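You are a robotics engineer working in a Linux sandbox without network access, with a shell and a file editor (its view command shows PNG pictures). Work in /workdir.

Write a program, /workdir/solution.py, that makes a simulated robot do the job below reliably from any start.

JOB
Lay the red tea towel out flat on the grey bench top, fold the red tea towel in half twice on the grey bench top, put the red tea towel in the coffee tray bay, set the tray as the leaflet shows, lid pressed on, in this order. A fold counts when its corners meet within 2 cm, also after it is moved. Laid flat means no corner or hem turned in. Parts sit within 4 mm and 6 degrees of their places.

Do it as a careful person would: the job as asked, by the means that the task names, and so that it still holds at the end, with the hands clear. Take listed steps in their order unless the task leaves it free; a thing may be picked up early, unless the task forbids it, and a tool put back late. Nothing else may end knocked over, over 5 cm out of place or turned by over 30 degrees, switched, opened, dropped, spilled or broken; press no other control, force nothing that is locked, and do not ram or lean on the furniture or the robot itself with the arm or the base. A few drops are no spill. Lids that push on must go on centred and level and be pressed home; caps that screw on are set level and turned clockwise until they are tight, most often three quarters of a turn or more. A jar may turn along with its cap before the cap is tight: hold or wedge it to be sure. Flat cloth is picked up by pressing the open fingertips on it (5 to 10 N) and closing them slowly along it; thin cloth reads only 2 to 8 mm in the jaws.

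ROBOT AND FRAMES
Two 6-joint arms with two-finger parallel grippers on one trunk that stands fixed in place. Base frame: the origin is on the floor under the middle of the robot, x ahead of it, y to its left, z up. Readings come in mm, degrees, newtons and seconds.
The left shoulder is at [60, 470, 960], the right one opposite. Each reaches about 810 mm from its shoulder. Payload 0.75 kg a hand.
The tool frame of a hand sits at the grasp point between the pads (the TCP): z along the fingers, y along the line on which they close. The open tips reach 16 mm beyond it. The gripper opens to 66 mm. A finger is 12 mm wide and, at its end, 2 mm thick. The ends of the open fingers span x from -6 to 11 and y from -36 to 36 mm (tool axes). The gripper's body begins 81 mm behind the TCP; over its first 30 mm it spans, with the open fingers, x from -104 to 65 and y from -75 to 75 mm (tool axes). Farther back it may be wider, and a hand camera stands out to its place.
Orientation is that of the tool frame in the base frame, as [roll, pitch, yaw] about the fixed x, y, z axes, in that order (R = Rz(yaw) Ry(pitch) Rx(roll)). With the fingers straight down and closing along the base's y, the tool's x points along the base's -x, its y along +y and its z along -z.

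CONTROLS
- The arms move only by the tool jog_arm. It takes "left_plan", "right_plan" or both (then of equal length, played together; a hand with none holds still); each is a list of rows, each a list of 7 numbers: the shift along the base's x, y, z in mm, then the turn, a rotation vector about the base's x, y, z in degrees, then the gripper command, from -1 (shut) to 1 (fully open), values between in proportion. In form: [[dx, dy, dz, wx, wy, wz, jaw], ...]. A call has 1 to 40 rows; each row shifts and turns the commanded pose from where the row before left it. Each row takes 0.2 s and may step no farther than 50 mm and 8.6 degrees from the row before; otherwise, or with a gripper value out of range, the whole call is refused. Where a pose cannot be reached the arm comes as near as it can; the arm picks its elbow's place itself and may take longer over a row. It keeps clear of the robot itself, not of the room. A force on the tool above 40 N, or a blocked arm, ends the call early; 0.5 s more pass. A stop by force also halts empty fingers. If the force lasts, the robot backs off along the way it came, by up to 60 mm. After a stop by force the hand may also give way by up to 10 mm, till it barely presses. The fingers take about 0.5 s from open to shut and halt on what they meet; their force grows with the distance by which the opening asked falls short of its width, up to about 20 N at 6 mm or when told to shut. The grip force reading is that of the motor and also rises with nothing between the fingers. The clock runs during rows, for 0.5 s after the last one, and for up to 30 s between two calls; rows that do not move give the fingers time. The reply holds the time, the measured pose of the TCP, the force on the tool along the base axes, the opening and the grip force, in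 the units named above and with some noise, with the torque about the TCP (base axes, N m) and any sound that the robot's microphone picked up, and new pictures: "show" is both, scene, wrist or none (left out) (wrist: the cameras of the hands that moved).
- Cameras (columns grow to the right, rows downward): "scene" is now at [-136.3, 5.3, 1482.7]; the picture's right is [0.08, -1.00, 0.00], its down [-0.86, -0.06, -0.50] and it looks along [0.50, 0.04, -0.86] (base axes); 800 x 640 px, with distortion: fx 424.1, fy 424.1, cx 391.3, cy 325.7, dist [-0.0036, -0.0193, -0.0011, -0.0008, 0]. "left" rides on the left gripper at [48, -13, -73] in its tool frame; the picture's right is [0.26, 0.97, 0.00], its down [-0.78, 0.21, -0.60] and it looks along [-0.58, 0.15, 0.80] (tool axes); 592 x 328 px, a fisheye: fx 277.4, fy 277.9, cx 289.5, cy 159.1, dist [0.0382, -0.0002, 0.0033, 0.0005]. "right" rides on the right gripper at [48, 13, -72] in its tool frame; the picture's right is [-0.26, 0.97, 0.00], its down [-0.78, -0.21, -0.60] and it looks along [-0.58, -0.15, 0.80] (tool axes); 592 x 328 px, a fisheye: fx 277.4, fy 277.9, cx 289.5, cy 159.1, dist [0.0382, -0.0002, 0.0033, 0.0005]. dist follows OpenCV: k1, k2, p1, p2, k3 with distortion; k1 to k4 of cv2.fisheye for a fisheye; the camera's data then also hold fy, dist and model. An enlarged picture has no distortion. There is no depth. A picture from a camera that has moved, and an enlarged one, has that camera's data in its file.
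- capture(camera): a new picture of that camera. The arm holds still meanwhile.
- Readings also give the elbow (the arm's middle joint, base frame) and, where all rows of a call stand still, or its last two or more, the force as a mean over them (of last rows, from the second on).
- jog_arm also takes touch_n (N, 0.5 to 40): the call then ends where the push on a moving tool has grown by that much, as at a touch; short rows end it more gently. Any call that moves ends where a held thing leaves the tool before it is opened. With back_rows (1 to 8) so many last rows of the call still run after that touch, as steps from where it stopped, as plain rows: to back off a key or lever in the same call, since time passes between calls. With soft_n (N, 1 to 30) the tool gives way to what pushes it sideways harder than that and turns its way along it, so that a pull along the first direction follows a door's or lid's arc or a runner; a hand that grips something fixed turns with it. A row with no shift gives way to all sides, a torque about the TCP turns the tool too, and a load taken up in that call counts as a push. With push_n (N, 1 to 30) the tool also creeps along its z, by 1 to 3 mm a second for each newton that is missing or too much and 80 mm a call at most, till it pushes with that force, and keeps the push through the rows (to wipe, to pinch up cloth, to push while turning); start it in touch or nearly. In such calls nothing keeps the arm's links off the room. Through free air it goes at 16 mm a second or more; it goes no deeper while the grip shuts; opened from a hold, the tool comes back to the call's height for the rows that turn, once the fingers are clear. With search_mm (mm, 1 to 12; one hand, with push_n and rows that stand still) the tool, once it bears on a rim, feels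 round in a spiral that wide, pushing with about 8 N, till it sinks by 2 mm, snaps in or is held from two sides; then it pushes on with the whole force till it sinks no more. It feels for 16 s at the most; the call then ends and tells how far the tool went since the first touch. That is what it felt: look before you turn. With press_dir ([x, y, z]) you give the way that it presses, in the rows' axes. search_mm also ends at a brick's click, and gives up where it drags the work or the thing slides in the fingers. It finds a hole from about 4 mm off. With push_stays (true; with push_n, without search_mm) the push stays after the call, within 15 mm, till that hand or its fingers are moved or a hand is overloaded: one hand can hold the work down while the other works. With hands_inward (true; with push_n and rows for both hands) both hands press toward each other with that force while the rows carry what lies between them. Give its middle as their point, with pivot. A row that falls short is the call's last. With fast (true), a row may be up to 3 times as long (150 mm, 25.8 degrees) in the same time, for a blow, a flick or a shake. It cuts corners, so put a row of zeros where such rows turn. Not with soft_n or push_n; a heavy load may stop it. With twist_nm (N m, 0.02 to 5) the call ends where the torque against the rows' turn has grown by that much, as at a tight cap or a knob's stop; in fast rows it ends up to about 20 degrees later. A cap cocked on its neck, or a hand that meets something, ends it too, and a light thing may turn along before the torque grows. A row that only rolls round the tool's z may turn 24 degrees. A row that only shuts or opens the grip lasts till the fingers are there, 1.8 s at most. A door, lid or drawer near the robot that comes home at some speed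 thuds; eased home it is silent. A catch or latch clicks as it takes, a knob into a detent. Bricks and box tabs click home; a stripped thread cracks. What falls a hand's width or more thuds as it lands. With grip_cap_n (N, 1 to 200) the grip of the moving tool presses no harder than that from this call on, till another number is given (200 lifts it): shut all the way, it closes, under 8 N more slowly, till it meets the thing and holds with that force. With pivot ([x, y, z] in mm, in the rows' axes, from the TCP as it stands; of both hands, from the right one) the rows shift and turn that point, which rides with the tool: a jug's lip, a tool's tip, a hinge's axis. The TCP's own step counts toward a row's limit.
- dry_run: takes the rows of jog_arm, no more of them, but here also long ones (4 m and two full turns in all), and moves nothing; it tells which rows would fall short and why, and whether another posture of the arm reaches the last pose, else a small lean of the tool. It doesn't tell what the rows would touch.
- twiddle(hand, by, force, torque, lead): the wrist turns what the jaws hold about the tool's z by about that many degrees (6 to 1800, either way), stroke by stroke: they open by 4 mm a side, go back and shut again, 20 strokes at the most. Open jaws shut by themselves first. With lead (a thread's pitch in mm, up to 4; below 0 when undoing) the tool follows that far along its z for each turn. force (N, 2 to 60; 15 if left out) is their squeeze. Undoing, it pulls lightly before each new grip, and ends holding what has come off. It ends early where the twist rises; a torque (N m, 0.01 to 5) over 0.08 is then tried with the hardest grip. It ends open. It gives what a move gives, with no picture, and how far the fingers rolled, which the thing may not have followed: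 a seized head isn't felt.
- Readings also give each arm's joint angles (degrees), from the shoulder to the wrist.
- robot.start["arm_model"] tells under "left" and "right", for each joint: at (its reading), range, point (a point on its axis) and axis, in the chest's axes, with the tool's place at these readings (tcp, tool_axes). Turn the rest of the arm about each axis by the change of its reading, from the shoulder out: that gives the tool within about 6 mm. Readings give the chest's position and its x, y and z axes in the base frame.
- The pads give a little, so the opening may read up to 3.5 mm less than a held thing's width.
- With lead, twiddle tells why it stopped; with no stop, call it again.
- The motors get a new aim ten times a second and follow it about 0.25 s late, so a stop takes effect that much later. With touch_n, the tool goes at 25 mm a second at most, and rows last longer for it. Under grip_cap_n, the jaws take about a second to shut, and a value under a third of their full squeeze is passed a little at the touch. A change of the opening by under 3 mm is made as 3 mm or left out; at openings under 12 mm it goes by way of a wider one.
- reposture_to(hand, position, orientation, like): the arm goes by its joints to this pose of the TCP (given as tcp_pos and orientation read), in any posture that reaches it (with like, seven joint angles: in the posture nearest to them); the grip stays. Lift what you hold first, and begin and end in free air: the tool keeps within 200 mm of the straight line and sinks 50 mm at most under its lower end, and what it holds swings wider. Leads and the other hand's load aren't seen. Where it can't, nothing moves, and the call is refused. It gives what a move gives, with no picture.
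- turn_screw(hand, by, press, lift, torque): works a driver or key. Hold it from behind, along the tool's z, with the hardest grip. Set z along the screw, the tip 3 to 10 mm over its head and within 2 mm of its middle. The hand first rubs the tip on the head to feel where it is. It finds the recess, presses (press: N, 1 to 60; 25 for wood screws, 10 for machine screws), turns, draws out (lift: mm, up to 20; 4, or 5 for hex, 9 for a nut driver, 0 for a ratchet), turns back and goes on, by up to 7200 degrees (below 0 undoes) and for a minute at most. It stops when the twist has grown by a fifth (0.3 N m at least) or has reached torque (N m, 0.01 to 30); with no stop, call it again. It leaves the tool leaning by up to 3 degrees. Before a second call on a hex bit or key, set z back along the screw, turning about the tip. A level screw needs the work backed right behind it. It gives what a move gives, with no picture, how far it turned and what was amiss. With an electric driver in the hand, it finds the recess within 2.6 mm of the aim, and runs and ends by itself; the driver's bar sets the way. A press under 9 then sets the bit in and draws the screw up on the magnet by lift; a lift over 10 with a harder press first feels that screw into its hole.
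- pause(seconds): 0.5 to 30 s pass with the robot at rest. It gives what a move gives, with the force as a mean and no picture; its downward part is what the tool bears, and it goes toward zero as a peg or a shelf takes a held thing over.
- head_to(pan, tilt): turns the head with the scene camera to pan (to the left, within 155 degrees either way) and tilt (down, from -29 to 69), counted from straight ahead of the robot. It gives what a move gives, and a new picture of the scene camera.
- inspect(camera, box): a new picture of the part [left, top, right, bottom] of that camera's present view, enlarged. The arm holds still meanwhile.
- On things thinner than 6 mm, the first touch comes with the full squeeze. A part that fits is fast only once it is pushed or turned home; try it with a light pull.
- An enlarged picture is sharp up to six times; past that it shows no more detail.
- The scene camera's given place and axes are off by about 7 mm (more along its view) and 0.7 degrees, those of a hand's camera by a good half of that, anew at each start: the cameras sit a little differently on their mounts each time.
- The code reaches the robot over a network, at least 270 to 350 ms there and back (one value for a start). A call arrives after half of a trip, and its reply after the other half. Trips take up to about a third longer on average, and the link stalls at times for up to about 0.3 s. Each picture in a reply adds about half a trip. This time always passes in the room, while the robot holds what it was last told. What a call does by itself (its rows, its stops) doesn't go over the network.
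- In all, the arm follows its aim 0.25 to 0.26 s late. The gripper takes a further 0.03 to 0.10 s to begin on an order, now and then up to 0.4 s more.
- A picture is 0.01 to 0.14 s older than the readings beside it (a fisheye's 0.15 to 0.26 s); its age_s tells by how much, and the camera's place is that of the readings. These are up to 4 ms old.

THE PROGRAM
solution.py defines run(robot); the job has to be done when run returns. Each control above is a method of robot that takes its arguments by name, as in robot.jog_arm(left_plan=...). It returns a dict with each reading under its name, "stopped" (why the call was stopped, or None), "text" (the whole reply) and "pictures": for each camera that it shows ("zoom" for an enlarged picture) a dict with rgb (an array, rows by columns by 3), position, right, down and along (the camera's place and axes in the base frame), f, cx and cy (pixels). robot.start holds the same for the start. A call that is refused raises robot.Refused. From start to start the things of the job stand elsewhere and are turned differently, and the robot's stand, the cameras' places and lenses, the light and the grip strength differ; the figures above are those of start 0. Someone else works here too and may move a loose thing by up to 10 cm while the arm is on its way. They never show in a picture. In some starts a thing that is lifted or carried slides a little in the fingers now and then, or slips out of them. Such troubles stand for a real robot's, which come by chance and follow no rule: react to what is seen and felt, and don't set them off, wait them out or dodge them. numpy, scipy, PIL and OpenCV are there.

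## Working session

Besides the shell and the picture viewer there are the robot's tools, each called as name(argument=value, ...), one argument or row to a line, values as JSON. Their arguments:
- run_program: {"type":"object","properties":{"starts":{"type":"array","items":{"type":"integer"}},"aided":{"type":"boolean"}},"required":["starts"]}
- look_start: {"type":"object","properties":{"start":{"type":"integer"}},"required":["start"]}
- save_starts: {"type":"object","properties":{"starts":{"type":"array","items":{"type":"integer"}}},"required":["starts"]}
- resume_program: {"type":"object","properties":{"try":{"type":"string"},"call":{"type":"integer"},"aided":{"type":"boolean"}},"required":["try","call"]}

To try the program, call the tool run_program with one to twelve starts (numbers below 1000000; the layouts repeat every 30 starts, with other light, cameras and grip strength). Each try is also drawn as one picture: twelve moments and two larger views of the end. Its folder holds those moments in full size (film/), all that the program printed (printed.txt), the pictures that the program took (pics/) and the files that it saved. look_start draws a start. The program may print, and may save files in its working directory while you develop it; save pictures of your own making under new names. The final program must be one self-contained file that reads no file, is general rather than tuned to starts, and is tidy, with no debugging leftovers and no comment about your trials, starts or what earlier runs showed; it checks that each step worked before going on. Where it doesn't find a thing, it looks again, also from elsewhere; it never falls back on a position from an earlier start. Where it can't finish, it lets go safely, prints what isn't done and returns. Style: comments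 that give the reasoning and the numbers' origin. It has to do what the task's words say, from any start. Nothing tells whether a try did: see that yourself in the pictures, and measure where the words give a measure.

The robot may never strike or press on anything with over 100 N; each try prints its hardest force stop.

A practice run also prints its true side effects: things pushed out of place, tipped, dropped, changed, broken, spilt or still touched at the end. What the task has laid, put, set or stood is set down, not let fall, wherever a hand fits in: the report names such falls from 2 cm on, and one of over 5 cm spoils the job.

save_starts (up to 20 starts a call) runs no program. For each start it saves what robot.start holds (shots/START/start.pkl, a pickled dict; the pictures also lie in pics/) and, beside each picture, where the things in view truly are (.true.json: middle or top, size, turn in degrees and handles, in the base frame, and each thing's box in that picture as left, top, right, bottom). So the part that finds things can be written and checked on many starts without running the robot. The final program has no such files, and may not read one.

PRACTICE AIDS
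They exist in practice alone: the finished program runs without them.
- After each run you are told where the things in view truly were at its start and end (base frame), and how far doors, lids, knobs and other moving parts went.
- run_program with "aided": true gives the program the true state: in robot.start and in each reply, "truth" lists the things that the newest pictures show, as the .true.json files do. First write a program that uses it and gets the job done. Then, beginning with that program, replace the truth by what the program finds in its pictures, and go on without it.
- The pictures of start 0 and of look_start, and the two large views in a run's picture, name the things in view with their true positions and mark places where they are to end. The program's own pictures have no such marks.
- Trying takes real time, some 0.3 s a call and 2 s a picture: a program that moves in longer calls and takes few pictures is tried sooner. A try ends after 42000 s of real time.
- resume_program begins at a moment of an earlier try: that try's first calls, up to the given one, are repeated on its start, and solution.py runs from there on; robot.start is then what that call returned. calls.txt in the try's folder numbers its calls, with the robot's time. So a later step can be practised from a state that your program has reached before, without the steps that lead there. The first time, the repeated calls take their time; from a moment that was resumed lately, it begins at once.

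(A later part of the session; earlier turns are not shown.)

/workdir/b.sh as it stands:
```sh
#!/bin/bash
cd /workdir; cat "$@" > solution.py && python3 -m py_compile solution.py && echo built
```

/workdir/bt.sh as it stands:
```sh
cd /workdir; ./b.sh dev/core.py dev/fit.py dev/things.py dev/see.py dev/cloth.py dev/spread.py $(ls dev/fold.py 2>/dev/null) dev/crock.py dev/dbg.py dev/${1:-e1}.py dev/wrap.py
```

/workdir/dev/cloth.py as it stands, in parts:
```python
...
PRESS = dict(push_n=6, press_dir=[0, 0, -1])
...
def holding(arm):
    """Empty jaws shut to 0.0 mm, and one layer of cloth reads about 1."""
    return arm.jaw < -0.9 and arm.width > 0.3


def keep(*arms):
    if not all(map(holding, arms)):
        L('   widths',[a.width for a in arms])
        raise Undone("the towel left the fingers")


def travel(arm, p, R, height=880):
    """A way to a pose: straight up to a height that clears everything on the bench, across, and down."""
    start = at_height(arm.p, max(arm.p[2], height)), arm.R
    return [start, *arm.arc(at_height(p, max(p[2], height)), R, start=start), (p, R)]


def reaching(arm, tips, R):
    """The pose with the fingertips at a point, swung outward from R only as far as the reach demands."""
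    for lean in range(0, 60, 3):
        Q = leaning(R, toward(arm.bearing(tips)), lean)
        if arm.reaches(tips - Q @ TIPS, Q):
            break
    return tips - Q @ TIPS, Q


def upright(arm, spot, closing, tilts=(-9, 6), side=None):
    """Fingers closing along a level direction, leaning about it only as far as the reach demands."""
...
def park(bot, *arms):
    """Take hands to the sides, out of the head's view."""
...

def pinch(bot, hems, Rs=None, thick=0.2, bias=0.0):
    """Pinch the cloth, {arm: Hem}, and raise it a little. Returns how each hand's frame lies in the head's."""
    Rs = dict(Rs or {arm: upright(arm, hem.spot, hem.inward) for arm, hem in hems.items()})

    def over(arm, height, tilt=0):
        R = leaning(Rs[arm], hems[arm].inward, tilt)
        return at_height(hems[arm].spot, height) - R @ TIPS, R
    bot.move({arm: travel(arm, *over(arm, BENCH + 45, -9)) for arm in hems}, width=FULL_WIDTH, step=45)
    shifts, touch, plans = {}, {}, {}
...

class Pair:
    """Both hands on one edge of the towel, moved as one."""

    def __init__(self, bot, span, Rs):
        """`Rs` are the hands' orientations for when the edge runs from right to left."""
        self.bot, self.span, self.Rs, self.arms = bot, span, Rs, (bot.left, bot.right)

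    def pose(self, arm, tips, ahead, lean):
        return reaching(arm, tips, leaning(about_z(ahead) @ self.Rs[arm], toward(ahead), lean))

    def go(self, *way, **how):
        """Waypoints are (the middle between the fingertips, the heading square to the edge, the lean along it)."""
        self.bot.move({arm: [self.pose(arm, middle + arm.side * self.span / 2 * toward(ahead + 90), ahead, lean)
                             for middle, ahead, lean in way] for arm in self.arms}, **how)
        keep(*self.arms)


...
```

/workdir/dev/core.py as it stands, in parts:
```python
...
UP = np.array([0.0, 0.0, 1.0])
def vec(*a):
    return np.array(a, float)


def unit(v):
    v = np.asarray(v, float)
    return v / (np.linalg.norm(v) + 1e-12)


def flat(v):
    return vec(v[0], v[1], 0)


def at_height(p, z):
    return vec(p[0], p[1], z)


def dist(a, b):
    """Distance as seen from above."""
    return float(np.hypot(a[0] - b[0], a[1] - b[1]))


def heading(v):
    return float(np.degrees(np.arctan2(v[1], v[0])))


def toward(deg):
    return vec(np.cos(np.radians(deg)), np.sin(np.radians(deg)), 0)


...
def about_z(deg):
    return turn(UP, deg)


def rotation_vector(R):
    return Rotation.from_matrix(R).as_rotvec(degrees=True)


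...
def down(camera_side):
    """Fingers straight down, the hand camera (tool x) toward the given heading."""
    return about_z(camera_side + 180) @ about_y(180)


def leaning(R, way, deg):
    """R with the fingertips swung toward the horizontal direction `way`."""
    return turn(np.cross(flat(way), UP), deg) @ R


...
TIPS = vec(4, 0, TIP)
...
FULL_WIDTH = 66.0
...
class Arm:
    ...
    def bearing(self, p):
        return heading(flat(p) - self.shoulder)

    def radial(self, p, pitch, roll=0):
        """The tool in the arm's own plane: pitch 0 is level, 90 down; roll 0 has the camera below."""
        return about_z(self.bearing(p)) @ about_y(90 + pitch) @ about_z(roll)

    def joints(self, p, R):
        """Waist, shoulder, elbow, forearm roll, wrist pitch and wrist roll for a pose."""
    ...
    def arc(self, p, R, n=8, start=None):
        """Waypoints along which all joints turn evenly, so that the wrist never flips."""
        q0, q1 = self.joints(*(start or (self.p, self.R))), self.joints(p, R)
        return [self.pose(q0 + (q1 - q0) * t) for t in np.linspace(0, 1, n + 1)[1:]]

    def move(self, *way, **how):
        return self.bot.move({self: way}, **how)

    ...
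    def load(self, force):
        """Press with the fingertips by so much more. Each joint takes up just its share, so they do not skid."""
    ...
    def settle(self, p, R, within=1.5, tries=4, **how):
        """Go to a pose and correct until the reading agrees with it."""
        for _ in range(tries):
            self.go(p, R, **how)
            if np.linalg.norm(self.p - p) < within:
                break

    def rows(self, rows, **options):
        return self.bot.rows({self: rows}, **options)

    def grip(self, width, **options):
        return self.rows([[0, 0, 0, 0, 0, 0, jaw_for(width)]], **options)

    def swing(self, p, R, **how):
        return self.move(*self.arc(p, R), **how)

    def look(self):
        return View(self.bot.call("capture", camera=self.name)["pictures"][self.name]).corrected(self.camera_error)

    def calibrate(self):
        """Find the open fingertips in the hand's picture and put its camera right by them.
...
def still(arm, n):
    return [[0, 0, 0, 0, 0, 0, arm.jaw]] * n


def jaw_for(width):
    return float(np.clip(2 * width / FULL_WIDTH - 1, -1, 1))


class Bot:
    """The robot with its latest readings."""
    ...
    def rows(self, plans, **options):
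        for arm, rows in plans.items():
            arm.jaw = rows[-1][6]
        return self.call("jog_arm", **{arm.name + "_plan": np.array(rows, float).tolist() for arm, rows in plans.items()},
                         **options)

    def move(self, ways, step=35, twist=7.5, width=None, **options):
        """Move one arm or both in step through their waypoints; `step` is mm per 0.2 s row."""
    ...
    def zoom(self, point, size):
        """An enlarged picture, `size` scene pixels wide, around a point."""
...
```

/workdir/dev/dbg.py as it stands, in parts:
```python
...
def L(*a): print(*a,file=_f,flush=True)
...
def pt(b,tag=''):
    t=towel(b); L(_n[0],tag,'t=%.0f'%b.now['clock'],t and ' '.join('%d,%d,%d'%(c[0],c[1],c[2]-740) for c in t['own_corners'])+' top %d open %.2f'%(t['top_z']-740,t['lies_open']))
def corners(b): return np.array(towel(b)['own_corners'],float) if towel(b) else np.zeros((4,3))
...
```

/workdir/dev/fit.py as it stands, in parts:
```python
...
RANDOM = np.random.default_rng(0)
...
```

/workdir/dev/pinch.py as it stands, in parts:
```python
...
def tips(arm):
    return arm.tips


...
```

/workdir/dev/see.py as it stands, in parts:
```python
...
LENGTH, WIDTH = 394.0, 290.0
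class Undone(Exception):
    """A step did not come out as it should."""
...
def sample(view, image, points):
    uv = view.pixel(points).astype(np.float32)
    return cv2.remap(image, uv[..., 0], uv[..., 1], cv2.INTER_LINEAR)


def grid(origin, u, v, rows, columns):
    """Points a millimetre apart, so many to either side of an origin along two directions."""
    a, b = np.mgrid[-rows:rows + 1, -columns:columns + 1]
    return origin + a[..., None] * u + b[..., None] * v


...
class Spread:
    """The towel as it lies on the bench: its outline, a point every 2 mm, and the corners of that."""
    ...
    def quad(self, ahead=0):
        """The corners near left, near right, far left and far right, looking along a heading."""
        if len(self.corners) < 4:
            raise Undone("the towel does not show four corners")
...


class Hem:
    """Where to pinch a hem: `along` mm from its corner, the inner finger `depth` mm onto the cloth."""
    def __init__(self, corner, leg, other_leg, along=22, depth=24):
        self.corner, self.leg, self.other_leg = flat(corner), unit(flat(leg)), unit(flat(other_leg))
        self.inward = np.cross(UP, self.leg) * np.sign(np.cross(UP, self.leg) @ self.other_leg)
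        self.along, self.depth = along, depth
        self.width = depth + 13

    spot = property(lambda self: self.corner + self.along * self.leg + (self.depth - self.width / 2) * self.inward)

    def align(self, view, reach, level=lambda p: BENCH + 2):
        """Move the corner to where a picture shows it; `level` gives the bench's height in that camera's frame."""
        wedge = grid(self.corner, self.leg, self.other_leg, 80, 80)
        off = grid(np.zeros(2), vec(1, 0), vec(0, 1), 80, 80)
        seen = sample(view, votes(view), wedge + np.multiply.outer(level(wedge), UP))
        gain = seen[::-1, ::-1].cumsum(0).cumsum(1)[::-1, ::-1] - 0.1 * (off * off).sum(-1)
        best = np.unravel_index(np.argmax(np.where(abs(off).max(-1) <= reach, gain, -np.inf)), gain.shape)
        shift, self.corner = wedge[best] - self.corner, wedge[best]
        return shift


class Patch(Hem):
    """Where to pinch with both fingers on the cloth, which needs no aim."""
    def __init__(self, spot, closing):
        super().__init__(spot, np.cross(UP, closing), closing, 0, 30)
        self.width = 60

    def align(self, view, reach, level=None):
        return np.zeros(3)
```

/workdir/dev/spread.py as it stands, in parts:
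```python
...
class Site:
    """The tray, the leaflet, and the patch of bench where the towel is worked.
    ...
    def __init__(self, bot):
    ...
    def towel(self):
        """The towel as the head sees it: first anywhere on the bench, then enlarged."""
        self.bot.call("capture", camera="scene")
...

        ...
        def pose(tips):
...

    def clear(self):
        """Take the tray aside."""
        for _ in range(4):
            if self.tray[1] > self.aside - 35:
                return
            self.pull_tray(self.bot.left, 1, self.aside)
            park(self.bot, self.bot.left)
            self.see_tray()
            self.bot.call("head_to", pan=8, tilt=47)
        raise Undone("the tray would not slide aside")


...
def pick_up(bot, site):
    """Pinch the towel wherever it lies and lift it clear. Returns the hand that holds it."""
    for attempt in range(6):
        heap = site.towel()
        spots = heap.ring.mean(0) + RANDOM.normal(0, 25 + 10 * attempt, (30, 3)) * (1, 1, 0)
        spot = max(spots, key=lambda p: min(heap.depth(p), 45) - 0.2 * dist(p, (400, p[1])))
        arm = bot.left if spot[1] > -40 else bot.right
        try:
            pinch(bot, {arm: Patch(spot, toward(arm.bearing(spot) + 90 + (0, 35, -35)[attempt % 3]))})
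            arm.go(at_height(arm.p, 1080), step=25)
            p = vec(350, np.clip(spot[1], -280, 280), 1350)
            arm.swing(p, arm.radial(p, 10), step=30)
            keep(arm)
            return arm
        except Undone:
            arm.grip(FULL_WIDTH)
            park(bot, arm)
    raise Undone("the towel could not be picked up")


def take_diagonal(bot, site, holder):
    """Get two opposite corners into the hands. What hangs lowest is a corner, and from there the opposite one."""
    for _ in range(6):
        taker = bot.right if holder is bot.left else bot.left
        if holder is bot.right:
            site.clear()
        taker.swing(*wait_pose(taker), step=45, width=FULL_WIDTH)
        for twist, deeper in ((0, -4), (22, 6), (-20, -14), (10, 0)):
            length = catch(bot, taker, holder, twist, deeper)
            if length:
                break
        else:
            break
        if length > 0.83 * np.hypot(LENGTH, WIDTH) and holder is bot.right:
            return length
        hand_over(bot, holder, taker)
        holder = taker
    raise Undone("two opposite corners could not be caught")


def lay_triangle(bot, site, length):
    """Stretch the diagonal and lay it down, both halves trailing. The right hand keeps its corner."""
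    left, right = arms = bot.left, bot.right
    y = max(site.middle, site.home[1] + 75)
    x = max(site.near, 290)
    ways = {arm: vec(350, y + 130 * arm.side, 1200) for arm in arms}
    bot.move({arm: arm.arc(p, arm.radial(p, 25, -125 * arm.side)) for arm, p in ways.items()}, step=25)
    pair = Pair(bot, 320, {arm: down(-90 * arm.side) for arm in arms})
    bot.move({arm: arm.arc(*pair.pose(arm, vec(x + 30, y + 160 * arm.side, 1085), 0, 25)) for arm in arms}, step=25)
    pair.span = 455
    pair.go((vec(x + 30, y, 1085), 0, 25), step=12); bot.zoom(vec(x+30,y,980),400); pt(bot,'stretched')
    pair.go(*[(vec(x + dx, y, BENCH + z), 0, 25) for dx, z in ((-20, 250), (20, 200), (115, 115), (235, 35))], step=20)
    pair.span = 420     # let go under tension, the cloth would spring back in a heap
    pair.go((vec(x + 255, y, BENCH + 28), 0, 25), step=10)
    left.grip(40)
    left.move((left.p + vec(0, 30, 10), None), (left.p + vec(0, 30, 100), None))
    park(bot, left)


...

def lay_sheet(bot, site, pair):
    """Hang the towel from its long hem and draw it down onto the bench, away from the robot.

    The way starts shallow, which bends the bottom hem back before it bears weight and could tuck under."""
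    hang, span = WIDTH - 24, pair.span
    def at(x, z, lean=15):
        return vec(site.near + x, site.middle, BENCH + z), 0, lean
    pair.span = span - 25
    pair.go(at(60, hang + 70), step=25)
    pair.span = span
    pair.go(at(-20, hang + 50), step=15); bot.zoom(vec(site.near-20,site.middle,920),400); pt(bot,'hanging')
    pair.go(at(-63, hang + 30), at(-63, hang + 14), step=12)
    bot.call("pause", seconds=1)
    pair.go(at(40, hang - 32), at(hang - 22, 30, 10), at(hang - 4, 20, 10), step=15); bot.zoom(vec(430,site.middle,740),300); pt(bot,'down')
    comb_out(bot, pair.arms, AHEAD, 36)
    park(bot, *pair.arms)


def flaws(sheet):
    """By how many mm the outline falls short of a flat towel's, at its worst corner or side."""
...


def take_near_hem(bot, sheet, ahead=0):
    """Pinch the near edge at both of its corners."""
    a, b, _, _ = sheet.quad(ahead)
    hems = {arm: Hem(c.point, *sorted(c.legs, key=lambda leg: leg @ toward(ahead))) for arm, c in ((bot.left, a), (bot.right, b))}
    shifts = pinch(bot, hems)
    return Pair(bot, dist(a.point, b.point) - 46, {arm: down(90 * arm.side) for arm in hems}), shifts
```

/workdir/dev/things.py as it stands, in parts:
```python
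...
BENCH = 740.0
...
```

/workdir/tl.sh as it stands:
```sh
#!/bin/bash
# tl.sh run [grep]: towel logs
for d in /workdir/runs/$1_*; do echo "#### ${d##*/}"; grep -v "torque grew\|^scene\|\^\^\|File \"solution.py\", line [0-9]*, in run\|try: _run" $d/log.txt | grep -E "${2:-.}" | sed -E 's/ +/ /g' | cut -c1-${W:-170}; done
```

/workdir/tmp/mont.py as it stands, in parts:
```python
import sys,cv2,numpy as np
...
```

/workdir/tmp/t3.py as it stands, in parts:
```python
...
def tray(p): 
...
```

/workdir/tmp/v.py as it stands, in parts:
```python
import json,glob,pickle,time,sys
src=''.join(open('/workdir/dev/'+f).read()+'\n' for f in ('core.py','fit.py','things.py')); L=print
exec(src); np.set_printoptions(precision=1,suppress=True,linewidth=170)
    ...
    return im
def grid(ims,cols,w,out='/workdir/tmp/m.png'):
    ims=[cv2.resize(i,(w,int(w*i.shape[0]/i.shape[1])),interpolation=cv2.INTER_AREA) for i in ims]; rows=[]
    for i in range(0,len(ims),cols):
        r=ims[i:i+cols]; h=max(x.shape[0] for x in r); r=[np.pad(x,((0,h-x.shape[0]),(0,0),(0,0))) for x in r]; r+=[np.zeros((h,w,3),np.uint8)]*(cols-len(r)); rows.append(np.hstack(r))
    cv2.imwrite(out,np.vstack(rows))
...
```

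```bash
cd /workdir && ./tl.sh 086 | grep -v "shift \[0. 0.\]\|fine \[0. 0.\]\|^site"
```

```text
#### 086_start0
17 pinched [0.0] [(0.0, 13.9)]
 widths [0.0]
33 pinched [2.4] [(2.2, 4.4)]
35 picked 70.3
59 catch r z0 1152 [ 426.7 -5.5 1137.6] k 5 miss 20.1 len 284 w 0.0 true d [102. 230. 257. 310.] 62.0
90 catch r z0 1146 [ 434.1 -32.7 1096.8] k 8 miss 6.0 len 289 w 1.8 true d [ 95. 221. 251. 322.] 25.0
101 tray w 7.4 [440.4 595.9 0. ]
 tray seen [421.2 591.9 -6.5] 0.72
129 catch l z0 1020 [ 364.6 75.9 1048.8] k 5 miss 11.2 len 429 w 1.9 true d [ 15. 294. 331. 456.] 42.0
129 diagonal 219.4
133 stretched t=231 338,197,172 309,-110,380 267,55,156 324,381,357 top 382 open 0.28
 134 right hand out of reach, approached as far as the arm can: row 5 (row 5: joint 6 at its end (1 is at the shoulder); short by 20.0 mm and 4.0
Traceback (most recent call last):
 File "solution.py", line 1108, in take_long_hem
 raise Undone("the towel does not lie as a triangle")
<run_path>.Undone: the towel does not lie as a triangle
#### 086_start1
18 pinched [2.6] [(2.6, 4.7)]
20 picked 43.7
42 catch r z0 1148 [ 383.3 -16.8 1150.2] k 4 miss 5.8 len 331 w 1.9 true d [ 81. 198. 286. 348.] 20.0
54 tray w 5.9 [489.2 432.6 0. ]
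 tray seen [488.1 426.3 -2.9] 0.65
80 catch l z0 1065 [ 374.9 25.3 1064.9] k 4 miss 24.6 len 419 w 1.9 true d [ 20. 283. 334. 452.] 43.0
80 diagonal 150.0
84 stretched t=161 338,65,150 309,-245,367 272,-42,189 283,255,351 top 374 open 0.27
91 apex [371.1 40.9 742. ] ang 96 blunt 2 d 322 [2.9 3.1 0. ]
 l shift [6.4 0.6] level 3.1 z 741
 l fine [-1.7 -1.1] off [-0.7 -0.8 0.5]
 STOP 103 stopped in row 6 (left hand): the held thing left the tool; the commanded pose is now the measured o
103 pinched [0.0] [(0.0, 0.1)]
 widths [0.0]
107 apex [374.1 39.8 742. ] ang 96 blunt 1 d 320 [3.9 4.2 0. ]
 l shift [4.2 2.7] level 3.0 z 741
 l fine [-5.5 -2.3] off [-0.7 1.1 -0.7]
118 pinched [4.4] [(1.5, 32.8)]
118 long hem
121 hanging t=246 260,194,333 259,-200,332 235,78,279 281,171,37 top 348 open 0.18
125 down t=257 553,194,38 555,-196,25 508,73,6 294,125,1 top 50 open 0.43
131 SHEET t=269 564,158,32 556,-210,12 508,65,5 300,133,1 top 32 open 0.44
 sides short [-30.2 18.7 -4.6 273. ] blunt [ 5.8 18.6 2.2 0. ] ang [ 63. 109. 78. 38.] area 0.450 4
flaws 273
#### 086_start4
20 pinched [2.6] [(2.6, 10.8)]
22 picked 46.2
42 catch r z0 1151 [ 354.6 -52.1 1154.7] k 3 miss 14.9 len 260 w 2.3 true d [109. 137. 265. 269.] 27.0
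53 tray w 6.0 [460. 547.3 0. ]
 tray seen [455.2 570.1 -2. ] 0.73
79 catch l z0 1086 [ 392.7 -45.2 1042.5] k 4 miss 2.4 len 442 w 1.9 true d [ 34. 199. 383. 462.] 19.0
79 diagonal 150.1
83 stretched t=161 371,186,212 335,-173,337 362,-15,189 302,318,369 top 369 open 0.29
Traceback (most recent call last):
 File "solution.py", line 1108, in take_long_hem
 raise Undone("the towel does not lie as a triangle")
<run_path>.Undone: the towel does not lie as a triangle
#### 086_start7
17 pinched [10.8] [(8.1, 18.8)]
19 picked 44.8
39 catch r z0 1223 [ 353. 24.7 1219.4] k 3 miss 3.7 len 118 w 1.8 true d [ 30. 92. 102. 148.] 23.0
51 tray w 7.1 [397.1 375.5 0. ]
 tray seen [413.8 382.5 5.6] 0.75
77 catch l z0 1045 [ 356.6 -48.8 1074.5] k 4 miss 6.1 len 402 w 1.8 true d [ 40. 226. 354. 432.] 52.0
103 catch r z0 1099 [ 382.8 -22.8 1079.5] k 4 miss 10.7 len 403 w 1.8 true d [ 34. 222. 340. 440.] 37.0
131 catch l z0 1121 [ 399.5 -25.6 1068.5] k 5 miss 5.6 len 414 w 1.8 true d [ 38. 256. 341. 445.] 34.0
131 diagonal 250.2
135 stretched t=261 272,-111,168 303,234,340 314,97,316 316,-273,354 top 379 open 0.29
Traceback (most recent call last):
 File "solution.py", line 1108, in take_long_hem
 raise Undone("the towel does not lie as a triangle")
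<run_path>.Undone: the towel does not lie as a triangle
```

```bash
cd /workdir && f=""; for s in 0 4 7; do f="$f $(ls runs/086_start$s/pics/*zoom.png | tail -2)"; done; python3 tmp/mont.py tmp/m.png 4 400 $f $(ls runs/086_start1/pics/*zoom.png | tail -6)
```

```text
(no output)
```

View /workdir/tmp/m.png

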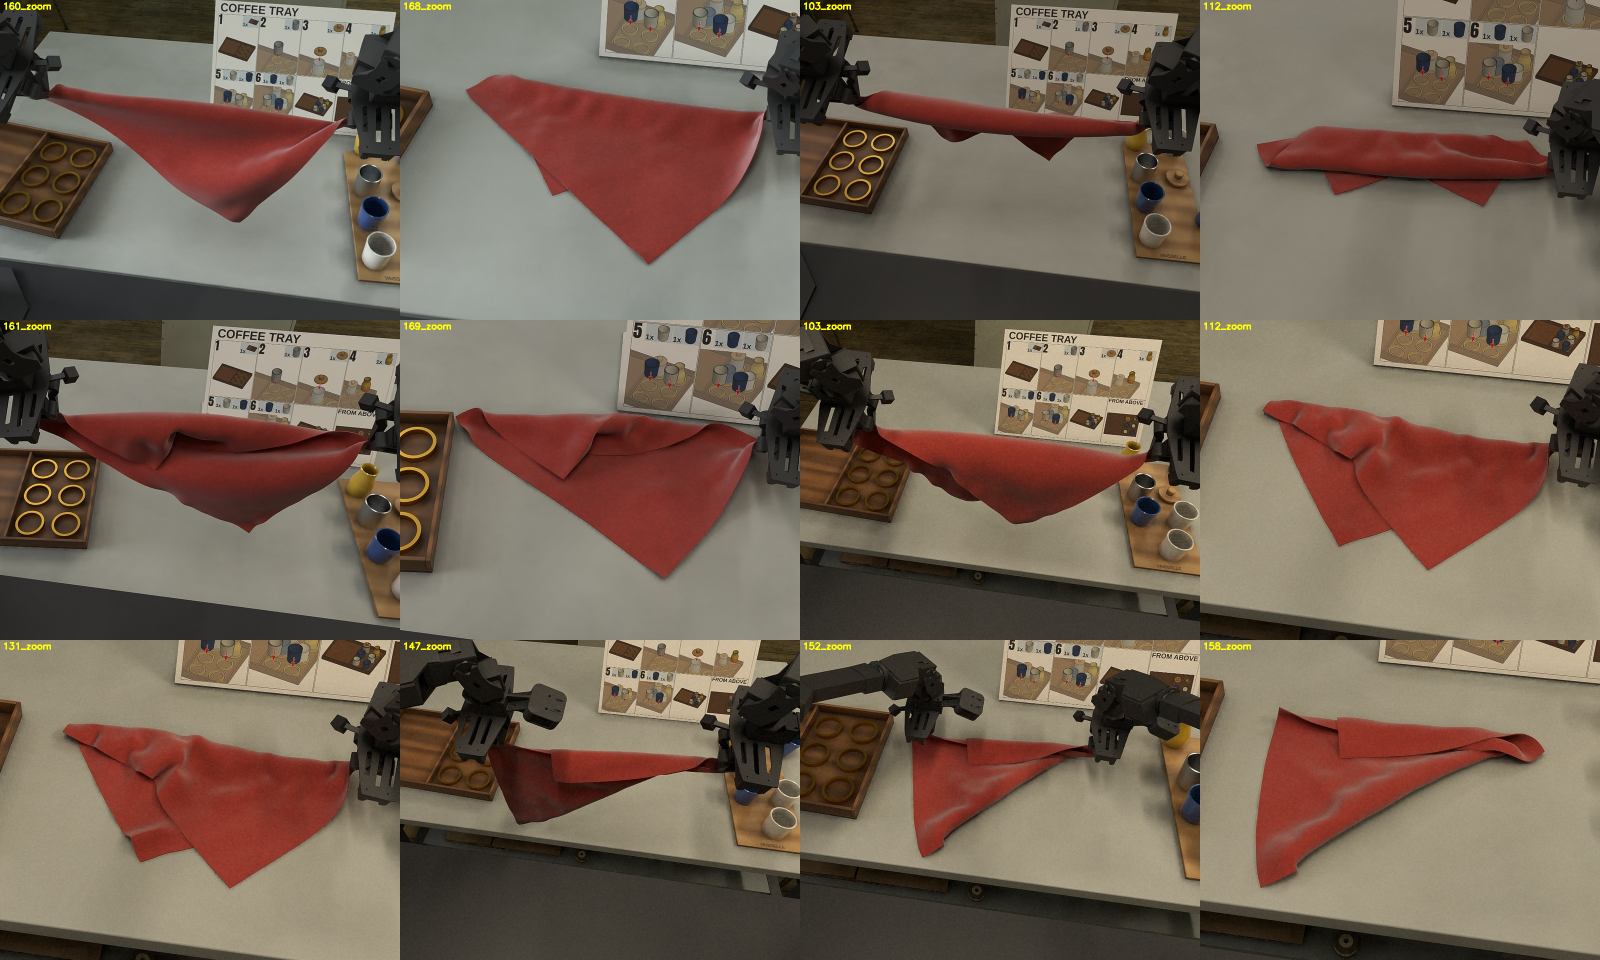

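```bash
cd /workdir
sed -i "s/('core.py','fit.py','things.py')/('core.py','fit.py','things.py','see.py')/" tmp/v.py
cat >> dev/see.py <<'EOF'


def hem_shows(view, start, end):
    """How much of the way between two points an edge can be followed, 0 to 1: a hem that nothing covers."""
    way, half = unit(flat(end - start)), int(dist(start, end) / 2)
    strip = sample(view, np.log(view.rgb.astype(np.float32) + 10), grid(at_height((start + end) / 2, BENCH + 3), way, np.cross(UP, way), half, 40))
    step = np.linalg.norm(ndimage.gaussian_filter(strip, (2.5, 1, 0), order=(0, 1, 0)), axis=2)
    grain = np.median(step)
    gain = np.clip((step - 2 * grain) / (3 * grain), 0, 1)[::4]
    best = -0.3 * abs(np.arange(-40, 41.0))
    for row in gain:
        best = row + np.maximum(best, ndimage.maximum_filter1d(best, 3) - 0.15)
    _g.append(np.clip((step - 2 * grain) / (3 * grain), 0, 1))
    return best.max() / len(gain)
_g=[]
EOF
cat > tmp/t9.py <<'EOF'
exec(open('/workdir/tmp/v.py').read())
ims=[]
for f,A,C in (('086_start0/pics/168_zoom',(536,-97),(566,358)),('086_start1/pics/112_zoom',(545,-215),(560,225)),('086_start7/pics/169_zoom',(544,-264),(558,214)),('086_start4/pics/112_zoom',(566,-165),(558,300)),('085_start1/pics/110_zoom',(541,-261),(560,200)),(sorted(glob.glob('/workdir/runs/028_start2/pics/*zoom.png'))[0][14:-4],(545,-265),(545,205))):
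    v=load('/workdir/runs/'+f+'.png'); s=Spread(v); im=v.rgb[...,::-1].copy()
    for c in s.corners:
        if c.point[0]<470:
            far=max((vec(*A,742),vec(*C,742)),key=lambda p:dist(p,c.point)); e=c.point+260*unit(far-c.point)
            print(f[:10],c.point,'%.0f %.0f d %.0f shows %.2f'%(c.angle,c.blunt,dist(far,c.point),hem_shows(v,c.point,e))); g=(_g[-1].T*255).astype(np.uint8)
            k=int(c.point[1]>(A[1]+C[1])/2); im[k*170:k*170+162,:2*g.shape[1]]=cv2.resize(g,None,fx=2,fy=2)[...,None]
    ims.append(im)
grid_=None
exec(open('/workdir/tmp/v.py').read().split('def draw')[1].split('\n',4)[4]); grid(ims,3,520)
EOF
sed -i 's/^def grid(ims/def tile(ims/' tmp/v.py; sed -i '/^grid_=None/d; s/^exec(open(.\/workdir\/tmp\/v.py.).read().split.*/tile(ims,3,520)/' tmp/t9.py; python3 tmp/t9.py
```

```text
086_start0 [398.  197.2 742. ] 151 0 d 325 shows 0.25
086_start0 [316.3  62.3 742. ] 92 2 d 387 shows 0.99
086_start1 [372.  41. 742.] 96 1 d 309 shows 0.34
086_start1 [351.1 -69.6 742. ] 89 1 d 361 shows 0.57
086_start7 [ 333.4 -103.6  742. ] 93 2 d 389 shows 0.99
085_start1 [444.1  36.5 742. ] 99 3 d 313 shows 0.42
085_start1 [ 330.7 -103.5  742. ] 90 2 d 380 shows 0.73
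028_start2 [421.4  33.4 742. ] 120 5 d 323 shows 0.95
028_start2 [ 436.6 -114.3  742. ] 106 4 d 337 shows 0.29
```

View /workdir/tmp/m.png

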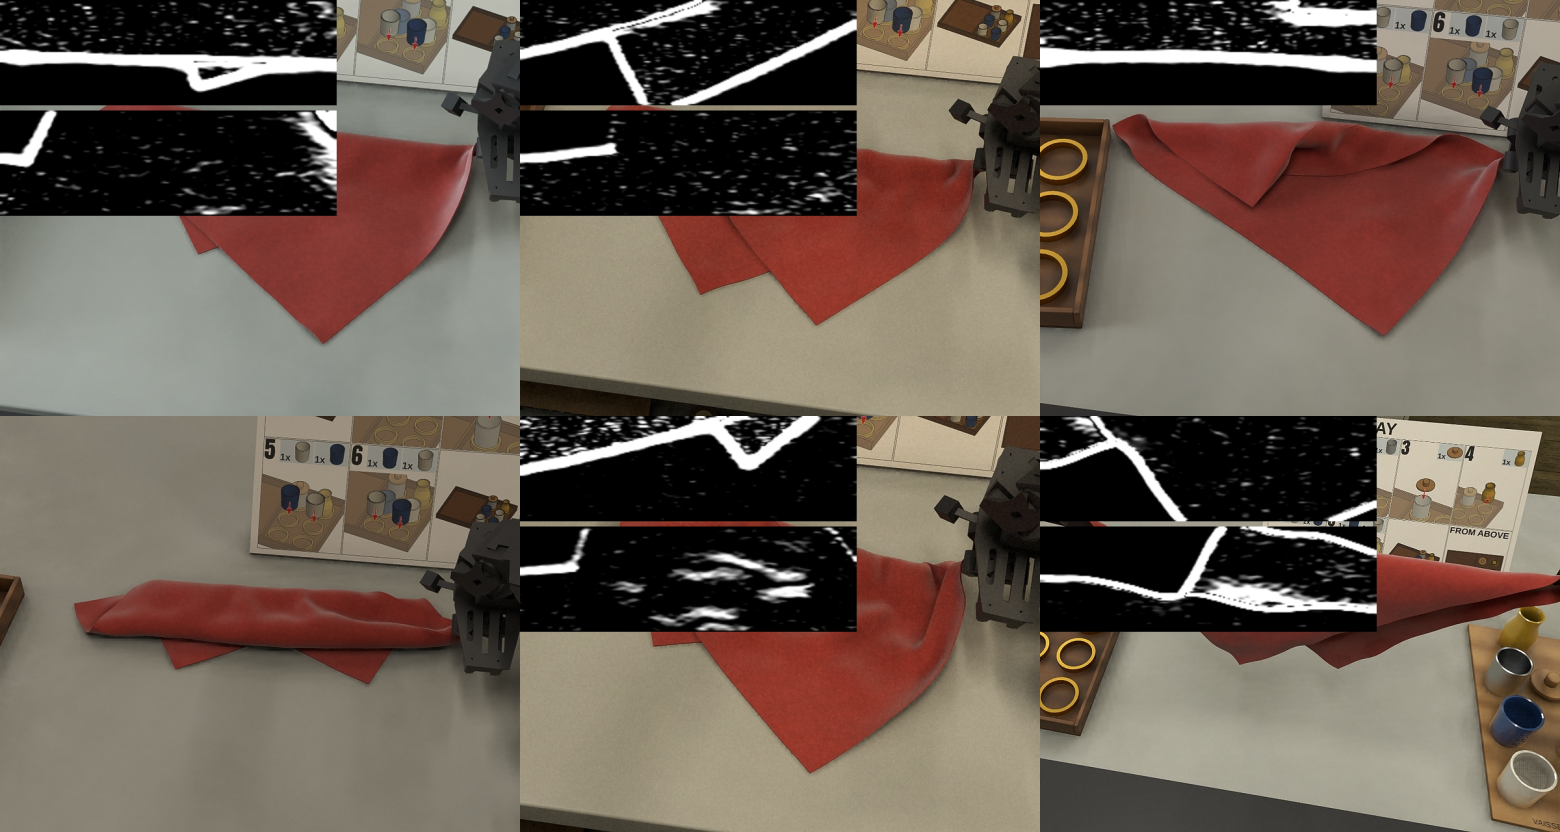

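```bash
cd /workdir && python3 - <<'EOF'
s=open('dev/see.py').read()
s=s[:s.index('def hem_shows')]+'''def creases(view, points):
    """How plainly an edge runs along the rows of a grid of points, 0 to 1. A hem shows as a thin line even on cloth."""
    strip = sample(view, np.log(view.rgb.astype(np.float32) + 10), points)
    step = np.linalg.norm(ndimage.gaussian_filter(strip, (2.5, 1, 0), order=(0, 1, 0)), axis=2)
    return np.clip((step / np.median(step) - 2) / 3, 0, 1)


def hem_shows(view, start, way, length):
    """How much of a hem can be followed from a corner, 0 to 1."""
    seen = creases(view, grid(start + length / 2 * way, way, np.cross(UP, way), length // 2, 50))[::4]
    best = -0.3 * abs(np.arange(-50, 51.0))
    for row in seen:
        best = row + np.maximum(best, ndimage.maximum_filter1d(best, 3) - 0.15)
    return best.max() / len(seen)
'''
open('dev/see.py','w').write(s)
s=open('dev/cloth.py').read()
s=s.replace('''        Q = leaning(R, toward(arm.bearing(tips)), lean)
        if arm.reaches''','''        Q = leaning(R, toward(arm.bearing(tips)), lean)
        roll = arm.joints(tips - Q @ TIPS, Q)[5]
        Q = Q @ about_z(np.clip(roll, -165, 165) - roll)
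        if arm.reaches''')
i=s.index('def pinch('); j=s.index('class Pair')
s=s[:i]+'''def try_pinch(bot, hems, Rs, thick, bias):
    Rs = dict(Rs)

    def over(arm, height, tilt=0):
        R = leaning(Rs[arm], hems[arm].inward, tilt)
        return at_height(hems[arm].spot, height) - R @ TIPS, R
    bot.move({arm: travel(arm, *over(arm, BENCH + 45, -9), 880 if dist(arm.tips, hem.spot) > 50 else 0)
              for arm, hem in hems.items()}, width=FULL_WIDTH, step=45)
    touch, plans = {}, {}
    for arm, hem in hems.items():
        arm.calibrate()
        f=hem.align(arm.look(), 32); hem.f=f
    for arm, hem in hems.items():
        # The hand's true lean is off by some degrees, and a finger that hovers catches nothing. So it lands
        # on its inner finger and rolls over until the torque tells that the outer one bears too.
        arm.move(over(arm, BENCH + 25, -9), over(arm, BENCH + 13, -9), step=12, width=hem.width + 6)
        arm.rows(still(arm, 6), **PRESS)
        arm.rows([[0, 0, 0, *(0.8 * np.cross(hem.inward, UP)), arm.jaw]] * 23, twist_nm=0.15, **PRESS)
        hem.lv=rotation_vector(arm.R@Rs[arm].T)@np.cross(hem.inward,UP)
        Rs[arm], touch[arm] = arm.R, arm.tips[2]
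        arm.move((arm.p + 20 * UP, None), over(arm, touch[arm] + 14), step=12, width=hem.width)
    for arm, hem in hems.items():
        slope = Rs[arm][2, 1] * flat(Rs[arm][:, 1])
        f=hem.align(arm.look(), 25, lambda p: touch[arm] + (p - arm.tips) @ slope)
        arm.settle(*over(arm, touch[arm] + 6), step=8); L('    ',arm.name[0],'shift',hem.f[:2],f[:2],'level %.1f z %.0f'%(hem.lv,touch[arm]),'off',arm.p-over(arm,touch[arm]+6)[0])
        # Closing, the hand follows so that the inner finger keeps its place, and rolls to keep the outer one down.
        widths = np.append(np.linspace(arm.width, 12, 7), [0, 0, 0])
        rolls = np.diff(np.degrees(thick / np.maximum(widths, 14))) + bias * (np.arange(9) == 0)
        plans[arm] = still(arm, 8) + [[*(less / 2 * hem.inward), *(roll * np.cross(hem.inward, UP)), jaw_for(width)]
                                      for less, roll, width in zip(-np.diff(widths), rolls, widths[1:])]
    bot.rows(plans, **PRESS); w=[a.width for a in hems]; [a.look() for a in hems]
    bot.move({arm: [(arm.p + 30 * UP, None)] for arm in hems}, step=8); L(_n[0],'  pinched',w,[(a.width,bot.now[a.name+'_grasp_force']) for a in hems]); [a.look() for a in hems]


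def pinch(bot, hems, Rs=None, thick=0.2, bias=0.0, tries=3):
    """Pinch the cloth, {arm: Hem}, and raise it a little. A hand that comes up empty tries again further in."""
    Rs = Rs or {arm: upright(arm, hem.spot, hem.inward) for arm, hem in hems.items()}
    for _ in range(tries):
        try_pinch(bot, hems, Rs, thick, bias)
        hems = {arm: hem for arm, hem in hems.items() if not holding(arm)}
        if not hems:
            return
        for hem in hems.values():
            hem.depth += 4
    raise Undone("the cloth could not be pinched")


'''+s[j:]
open('dev/cloth.py','w').write(s)
s=open('dev/see.py').read()
s=s.replace('''        self.along, self.depth = along, depth
        self.width = depth + 13

''','''        self.along, self.depth = along, depth
        self.shift = np.zeros(3)    # from where the head saw it to where the hand does

    width = property(lambda self: self.depth + 13)
''')
s=s.replace('''        shift, self.corner = wedge[best] - self.corner, wedge[best]
        return shift
''','''        shift = wedge[best] - self.corner
        self.corner, self.shift = wedge[best], self.shift + shift
        return shift
''')
s=s.replace('''        super().__init__(spot, np.cross(UP, closing), closing, 0, 30)
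        self.width = 60
''','''        super().__init__(spot - 17 * closing, np.cross(UP, closing), closing, 0, 47)
''')
open('dev/see.py','w').write(s)
s=open('dev/spread.py').read()
s=s.replace('''        try:
            pinch(bot, {arm: Patch(spot, toward(arm.bearing(spot) + 90 + (0, 35, -35)[attempt % 3]))})
            arm.go(at_height(arm.p, 1080), step=25)
            p = vec(350, np.clip(spot[1], -280, 280), 1350)
            arm.swing(p, arm.radial(p, 10), step=30)
            keep(arm)
            return arm
''','''        try:
            pinch(bot, {arm: Patch(spot, toward(arm.bearing(spot) + 90 + (0, 35, -35)[attempt % 3]))}, thick=2, tries=1)
            return arm
''')
s=s.replace('''"""Pinch the towel wherever it lies and lift it clear. Returns the hand that holds it."""''','''"""Pinch the towel wherever it lies. Returns the hand that holds it."""''')
s=s.replace('''    for _ in range(6):
        taker = bot.right''','''    holder.go(*reaching(holder, at_height(holder.tips, max(holder.tips[2], 1020)), holder.R), step=25)
    p = vec(380, np.clip(holder.p[1], -60, 280), 1350)
    holder.swing(p, holder.radial(p, 10), step=30)
    keep(holder)
    for _ in range(6):
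        taker = bot.right''')
s=s.replace("if length > 0.83 * np.hypot(LENGTH, WIDTH) and holder is bot.right:\n            return length","if length > LENGTH - 5 and site.is_clear:\n            return")
s=s.replace('''    def clear(self):
        """Take the tray aside."""
        for _ in range(4):
            if self.tray[1] > self.aside - 35:''','''    is_clear = property(lambda self: self.tray[1] > self.aside - 35)

    def clear(self):
        """Take the tray aside."""
        for _ in range(4):
            if self.is_clear:''')
i=s.index('def lay_triangle'); j=s.index('def lay_sheet')
s=s[:i]+'''def lay_triangle(bot, site):
    """Stretch the diagonal and lay it down, both halves trailing."""
    arms = bot.left, bot.right
    x, y = max(site.near, 290), max(site.middle, site.home[1] + 75)
    ways = {arm: vec(350, y + 130 * arm.side, 1200) for arm in arms}
    bot.move({arm: arm.arc(p, arm.radial(p, 25, -125 * arm.side)) for arm, p in ways.items()}, step=25)
    pair = Pair(bot, 455, {arm: down(-90 * arm.side) for arm in arms})
    bot.move({arm: arm.arc(*pair.pose(arm, vec(x + 30, y + 160 * arm.side, 1085), 0, 25)) for arm in arms}, step=25)
    pair.go((vec(x + 30, y, 1085), 0, 25), step=12); bot.zoom(vec(x+30,y,980),400)
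    pair.go(*[(vec(x + dx, y, BENCH + z), 0, 25) for dx, z in ((-20, 250), (20, 200), (115, 115), (235, 35))], step=20)
    pair.span = 425     # let go under tension, the cloth would spring back in a heap
    pair.go((vec(x + 255, y, BENCH + 28), 0, 25), step=10)


def let_go(bot, arm):
    arm.grip(40)
    arm.move((arm.p + vec(0, 30 * arm.side, 10), None), (arm.p + vec(0, 30 * arm.side, 80), None))
    park(bot, arm)


def take_long_hem(bot, site):
    """Each tip of the triangle shares a long hem with the farther hand. The other hand takes the uppermost tip."""
    triangle, choices = site.towel(), []; pt(bot,'triangle')
    for tip in triangle.corners:
        keeper, arm = sorted((bot.left, bot.right), key=lambda arm: -dist(arm.tips, tip.point))
        legs = sorted(tip.legs, key=lambda leg: -leg @ (keeper.tips - tip.point))
        if 60 < tip.angle < 120 and tip.point[0] < keeper.tips[0] - 110 and 0.72 < dist(keeper.tips, tip.point) / LENGTH < 1.05:
            choices.append((hem_shows(triangle.view, tip.point, legs[0], 230), keeper, arm, Hem(tip.point, *legs, depth=26))); L('   tip',tip.point[:2],'ang %.0f blunt %.0f d %.0f shows %.2f'%(tip.angle,tip.blunt,dist(keeper.tips,tip.point),choices[-1][0]))
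    shows, keeper, arm, hem = max(choices, key=lambda choice: choice[0], default=(0, None, None, None))
    if shows < 0.7:
        raise Undone("no tip of the triangle lies free")
    let_go(bot, arm)
    pinch(bot, {arm: hem})
    return Pair(bot, LENGTH - hem.along - 10, {either: down(90 * arm.side) for either in (arm, keeper)})


'''+s[j:]
i=s.index('def take_near_hem')
s=s[:i]+'''def take_near_hem(bot, sheet):
    """Pinch the near long hem at both of its corners."""
    a, b, _, _ = sheet.quad()
    if dist(a.point, b.point) < LENGTH - 60 or abs(heading(a.point - b.point) - 90) > 25:
        raise Undone("the near hem does not lie free")
    hems = {arm: Hem(c.point, *sorted(c.legs, key=lambda leg: leg[0]), along=22 + max(0, c.blunt - 5))
            for arm, c in ((bot.left, a), (bot.right, b))}
    pinch(bot, hems)
    return Pair(bot, LENGTH - 2 - sum(hem.along for hem in hems.values()), {arm: down(90 * arm.side) for arm in hems}), hems


def one_hand(bot):
    """After a mishap: free all hands but one that still holds the towel, and return that one."""
    holder = max((arm for arm in (bot.left, bot.right) if holding(arm)), key=lambda arm: RANDOM.random(), default=None)
    for arm in (bot.left, bot.right):
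        if arm is not holder:
            let_go(bot, arm)
    return holder


def lay_flat(bot, site, holder=None):
    """Laying by the near hem turns the towel over, so what was creased in the fingers then hangs free."""
    take_diagonal(bot, site, holder or pick_up(bot, site)); L(_n[0],'DIAGONAL',bot.now['clock'])
    lay_triangle(bot, site); L(_n[0],'TRIANGLE')
    pair = take_long_hem(bot, site); L(_n[0],'LONG HEM')
    for _ in range(4):
        lay_sheet(bot, site, pair)
        sheet = site.towel(); pt(bot,'SHEET')
        if flaws(sheet) < 11:
            return sheet
        pair, _ = take_near_hem(bot, sheet); L(_n[0],'NEAR HEM')
    raise Undone("the towel does not lie flat")
'''
s=s.replace("; pt(bot,'hanging')","").replace("; pt(bot,'down')","")
open('dev/spread.py','w').write(s)
EOF
cat > dev/e1.py <<'EOF'
def run(robot):
    b=Bot(robot); site=Site(b); holder=None
    for k in range(3):
        try:
            lay_flat(b,site,holder); L('FLAT',_n[0],b.now['clock']); return
        except Undone as e:
            L(_n[0],'UNDONE',e); holder=one_hand(b)
EOF
./bt.sh
```

```text
built
```

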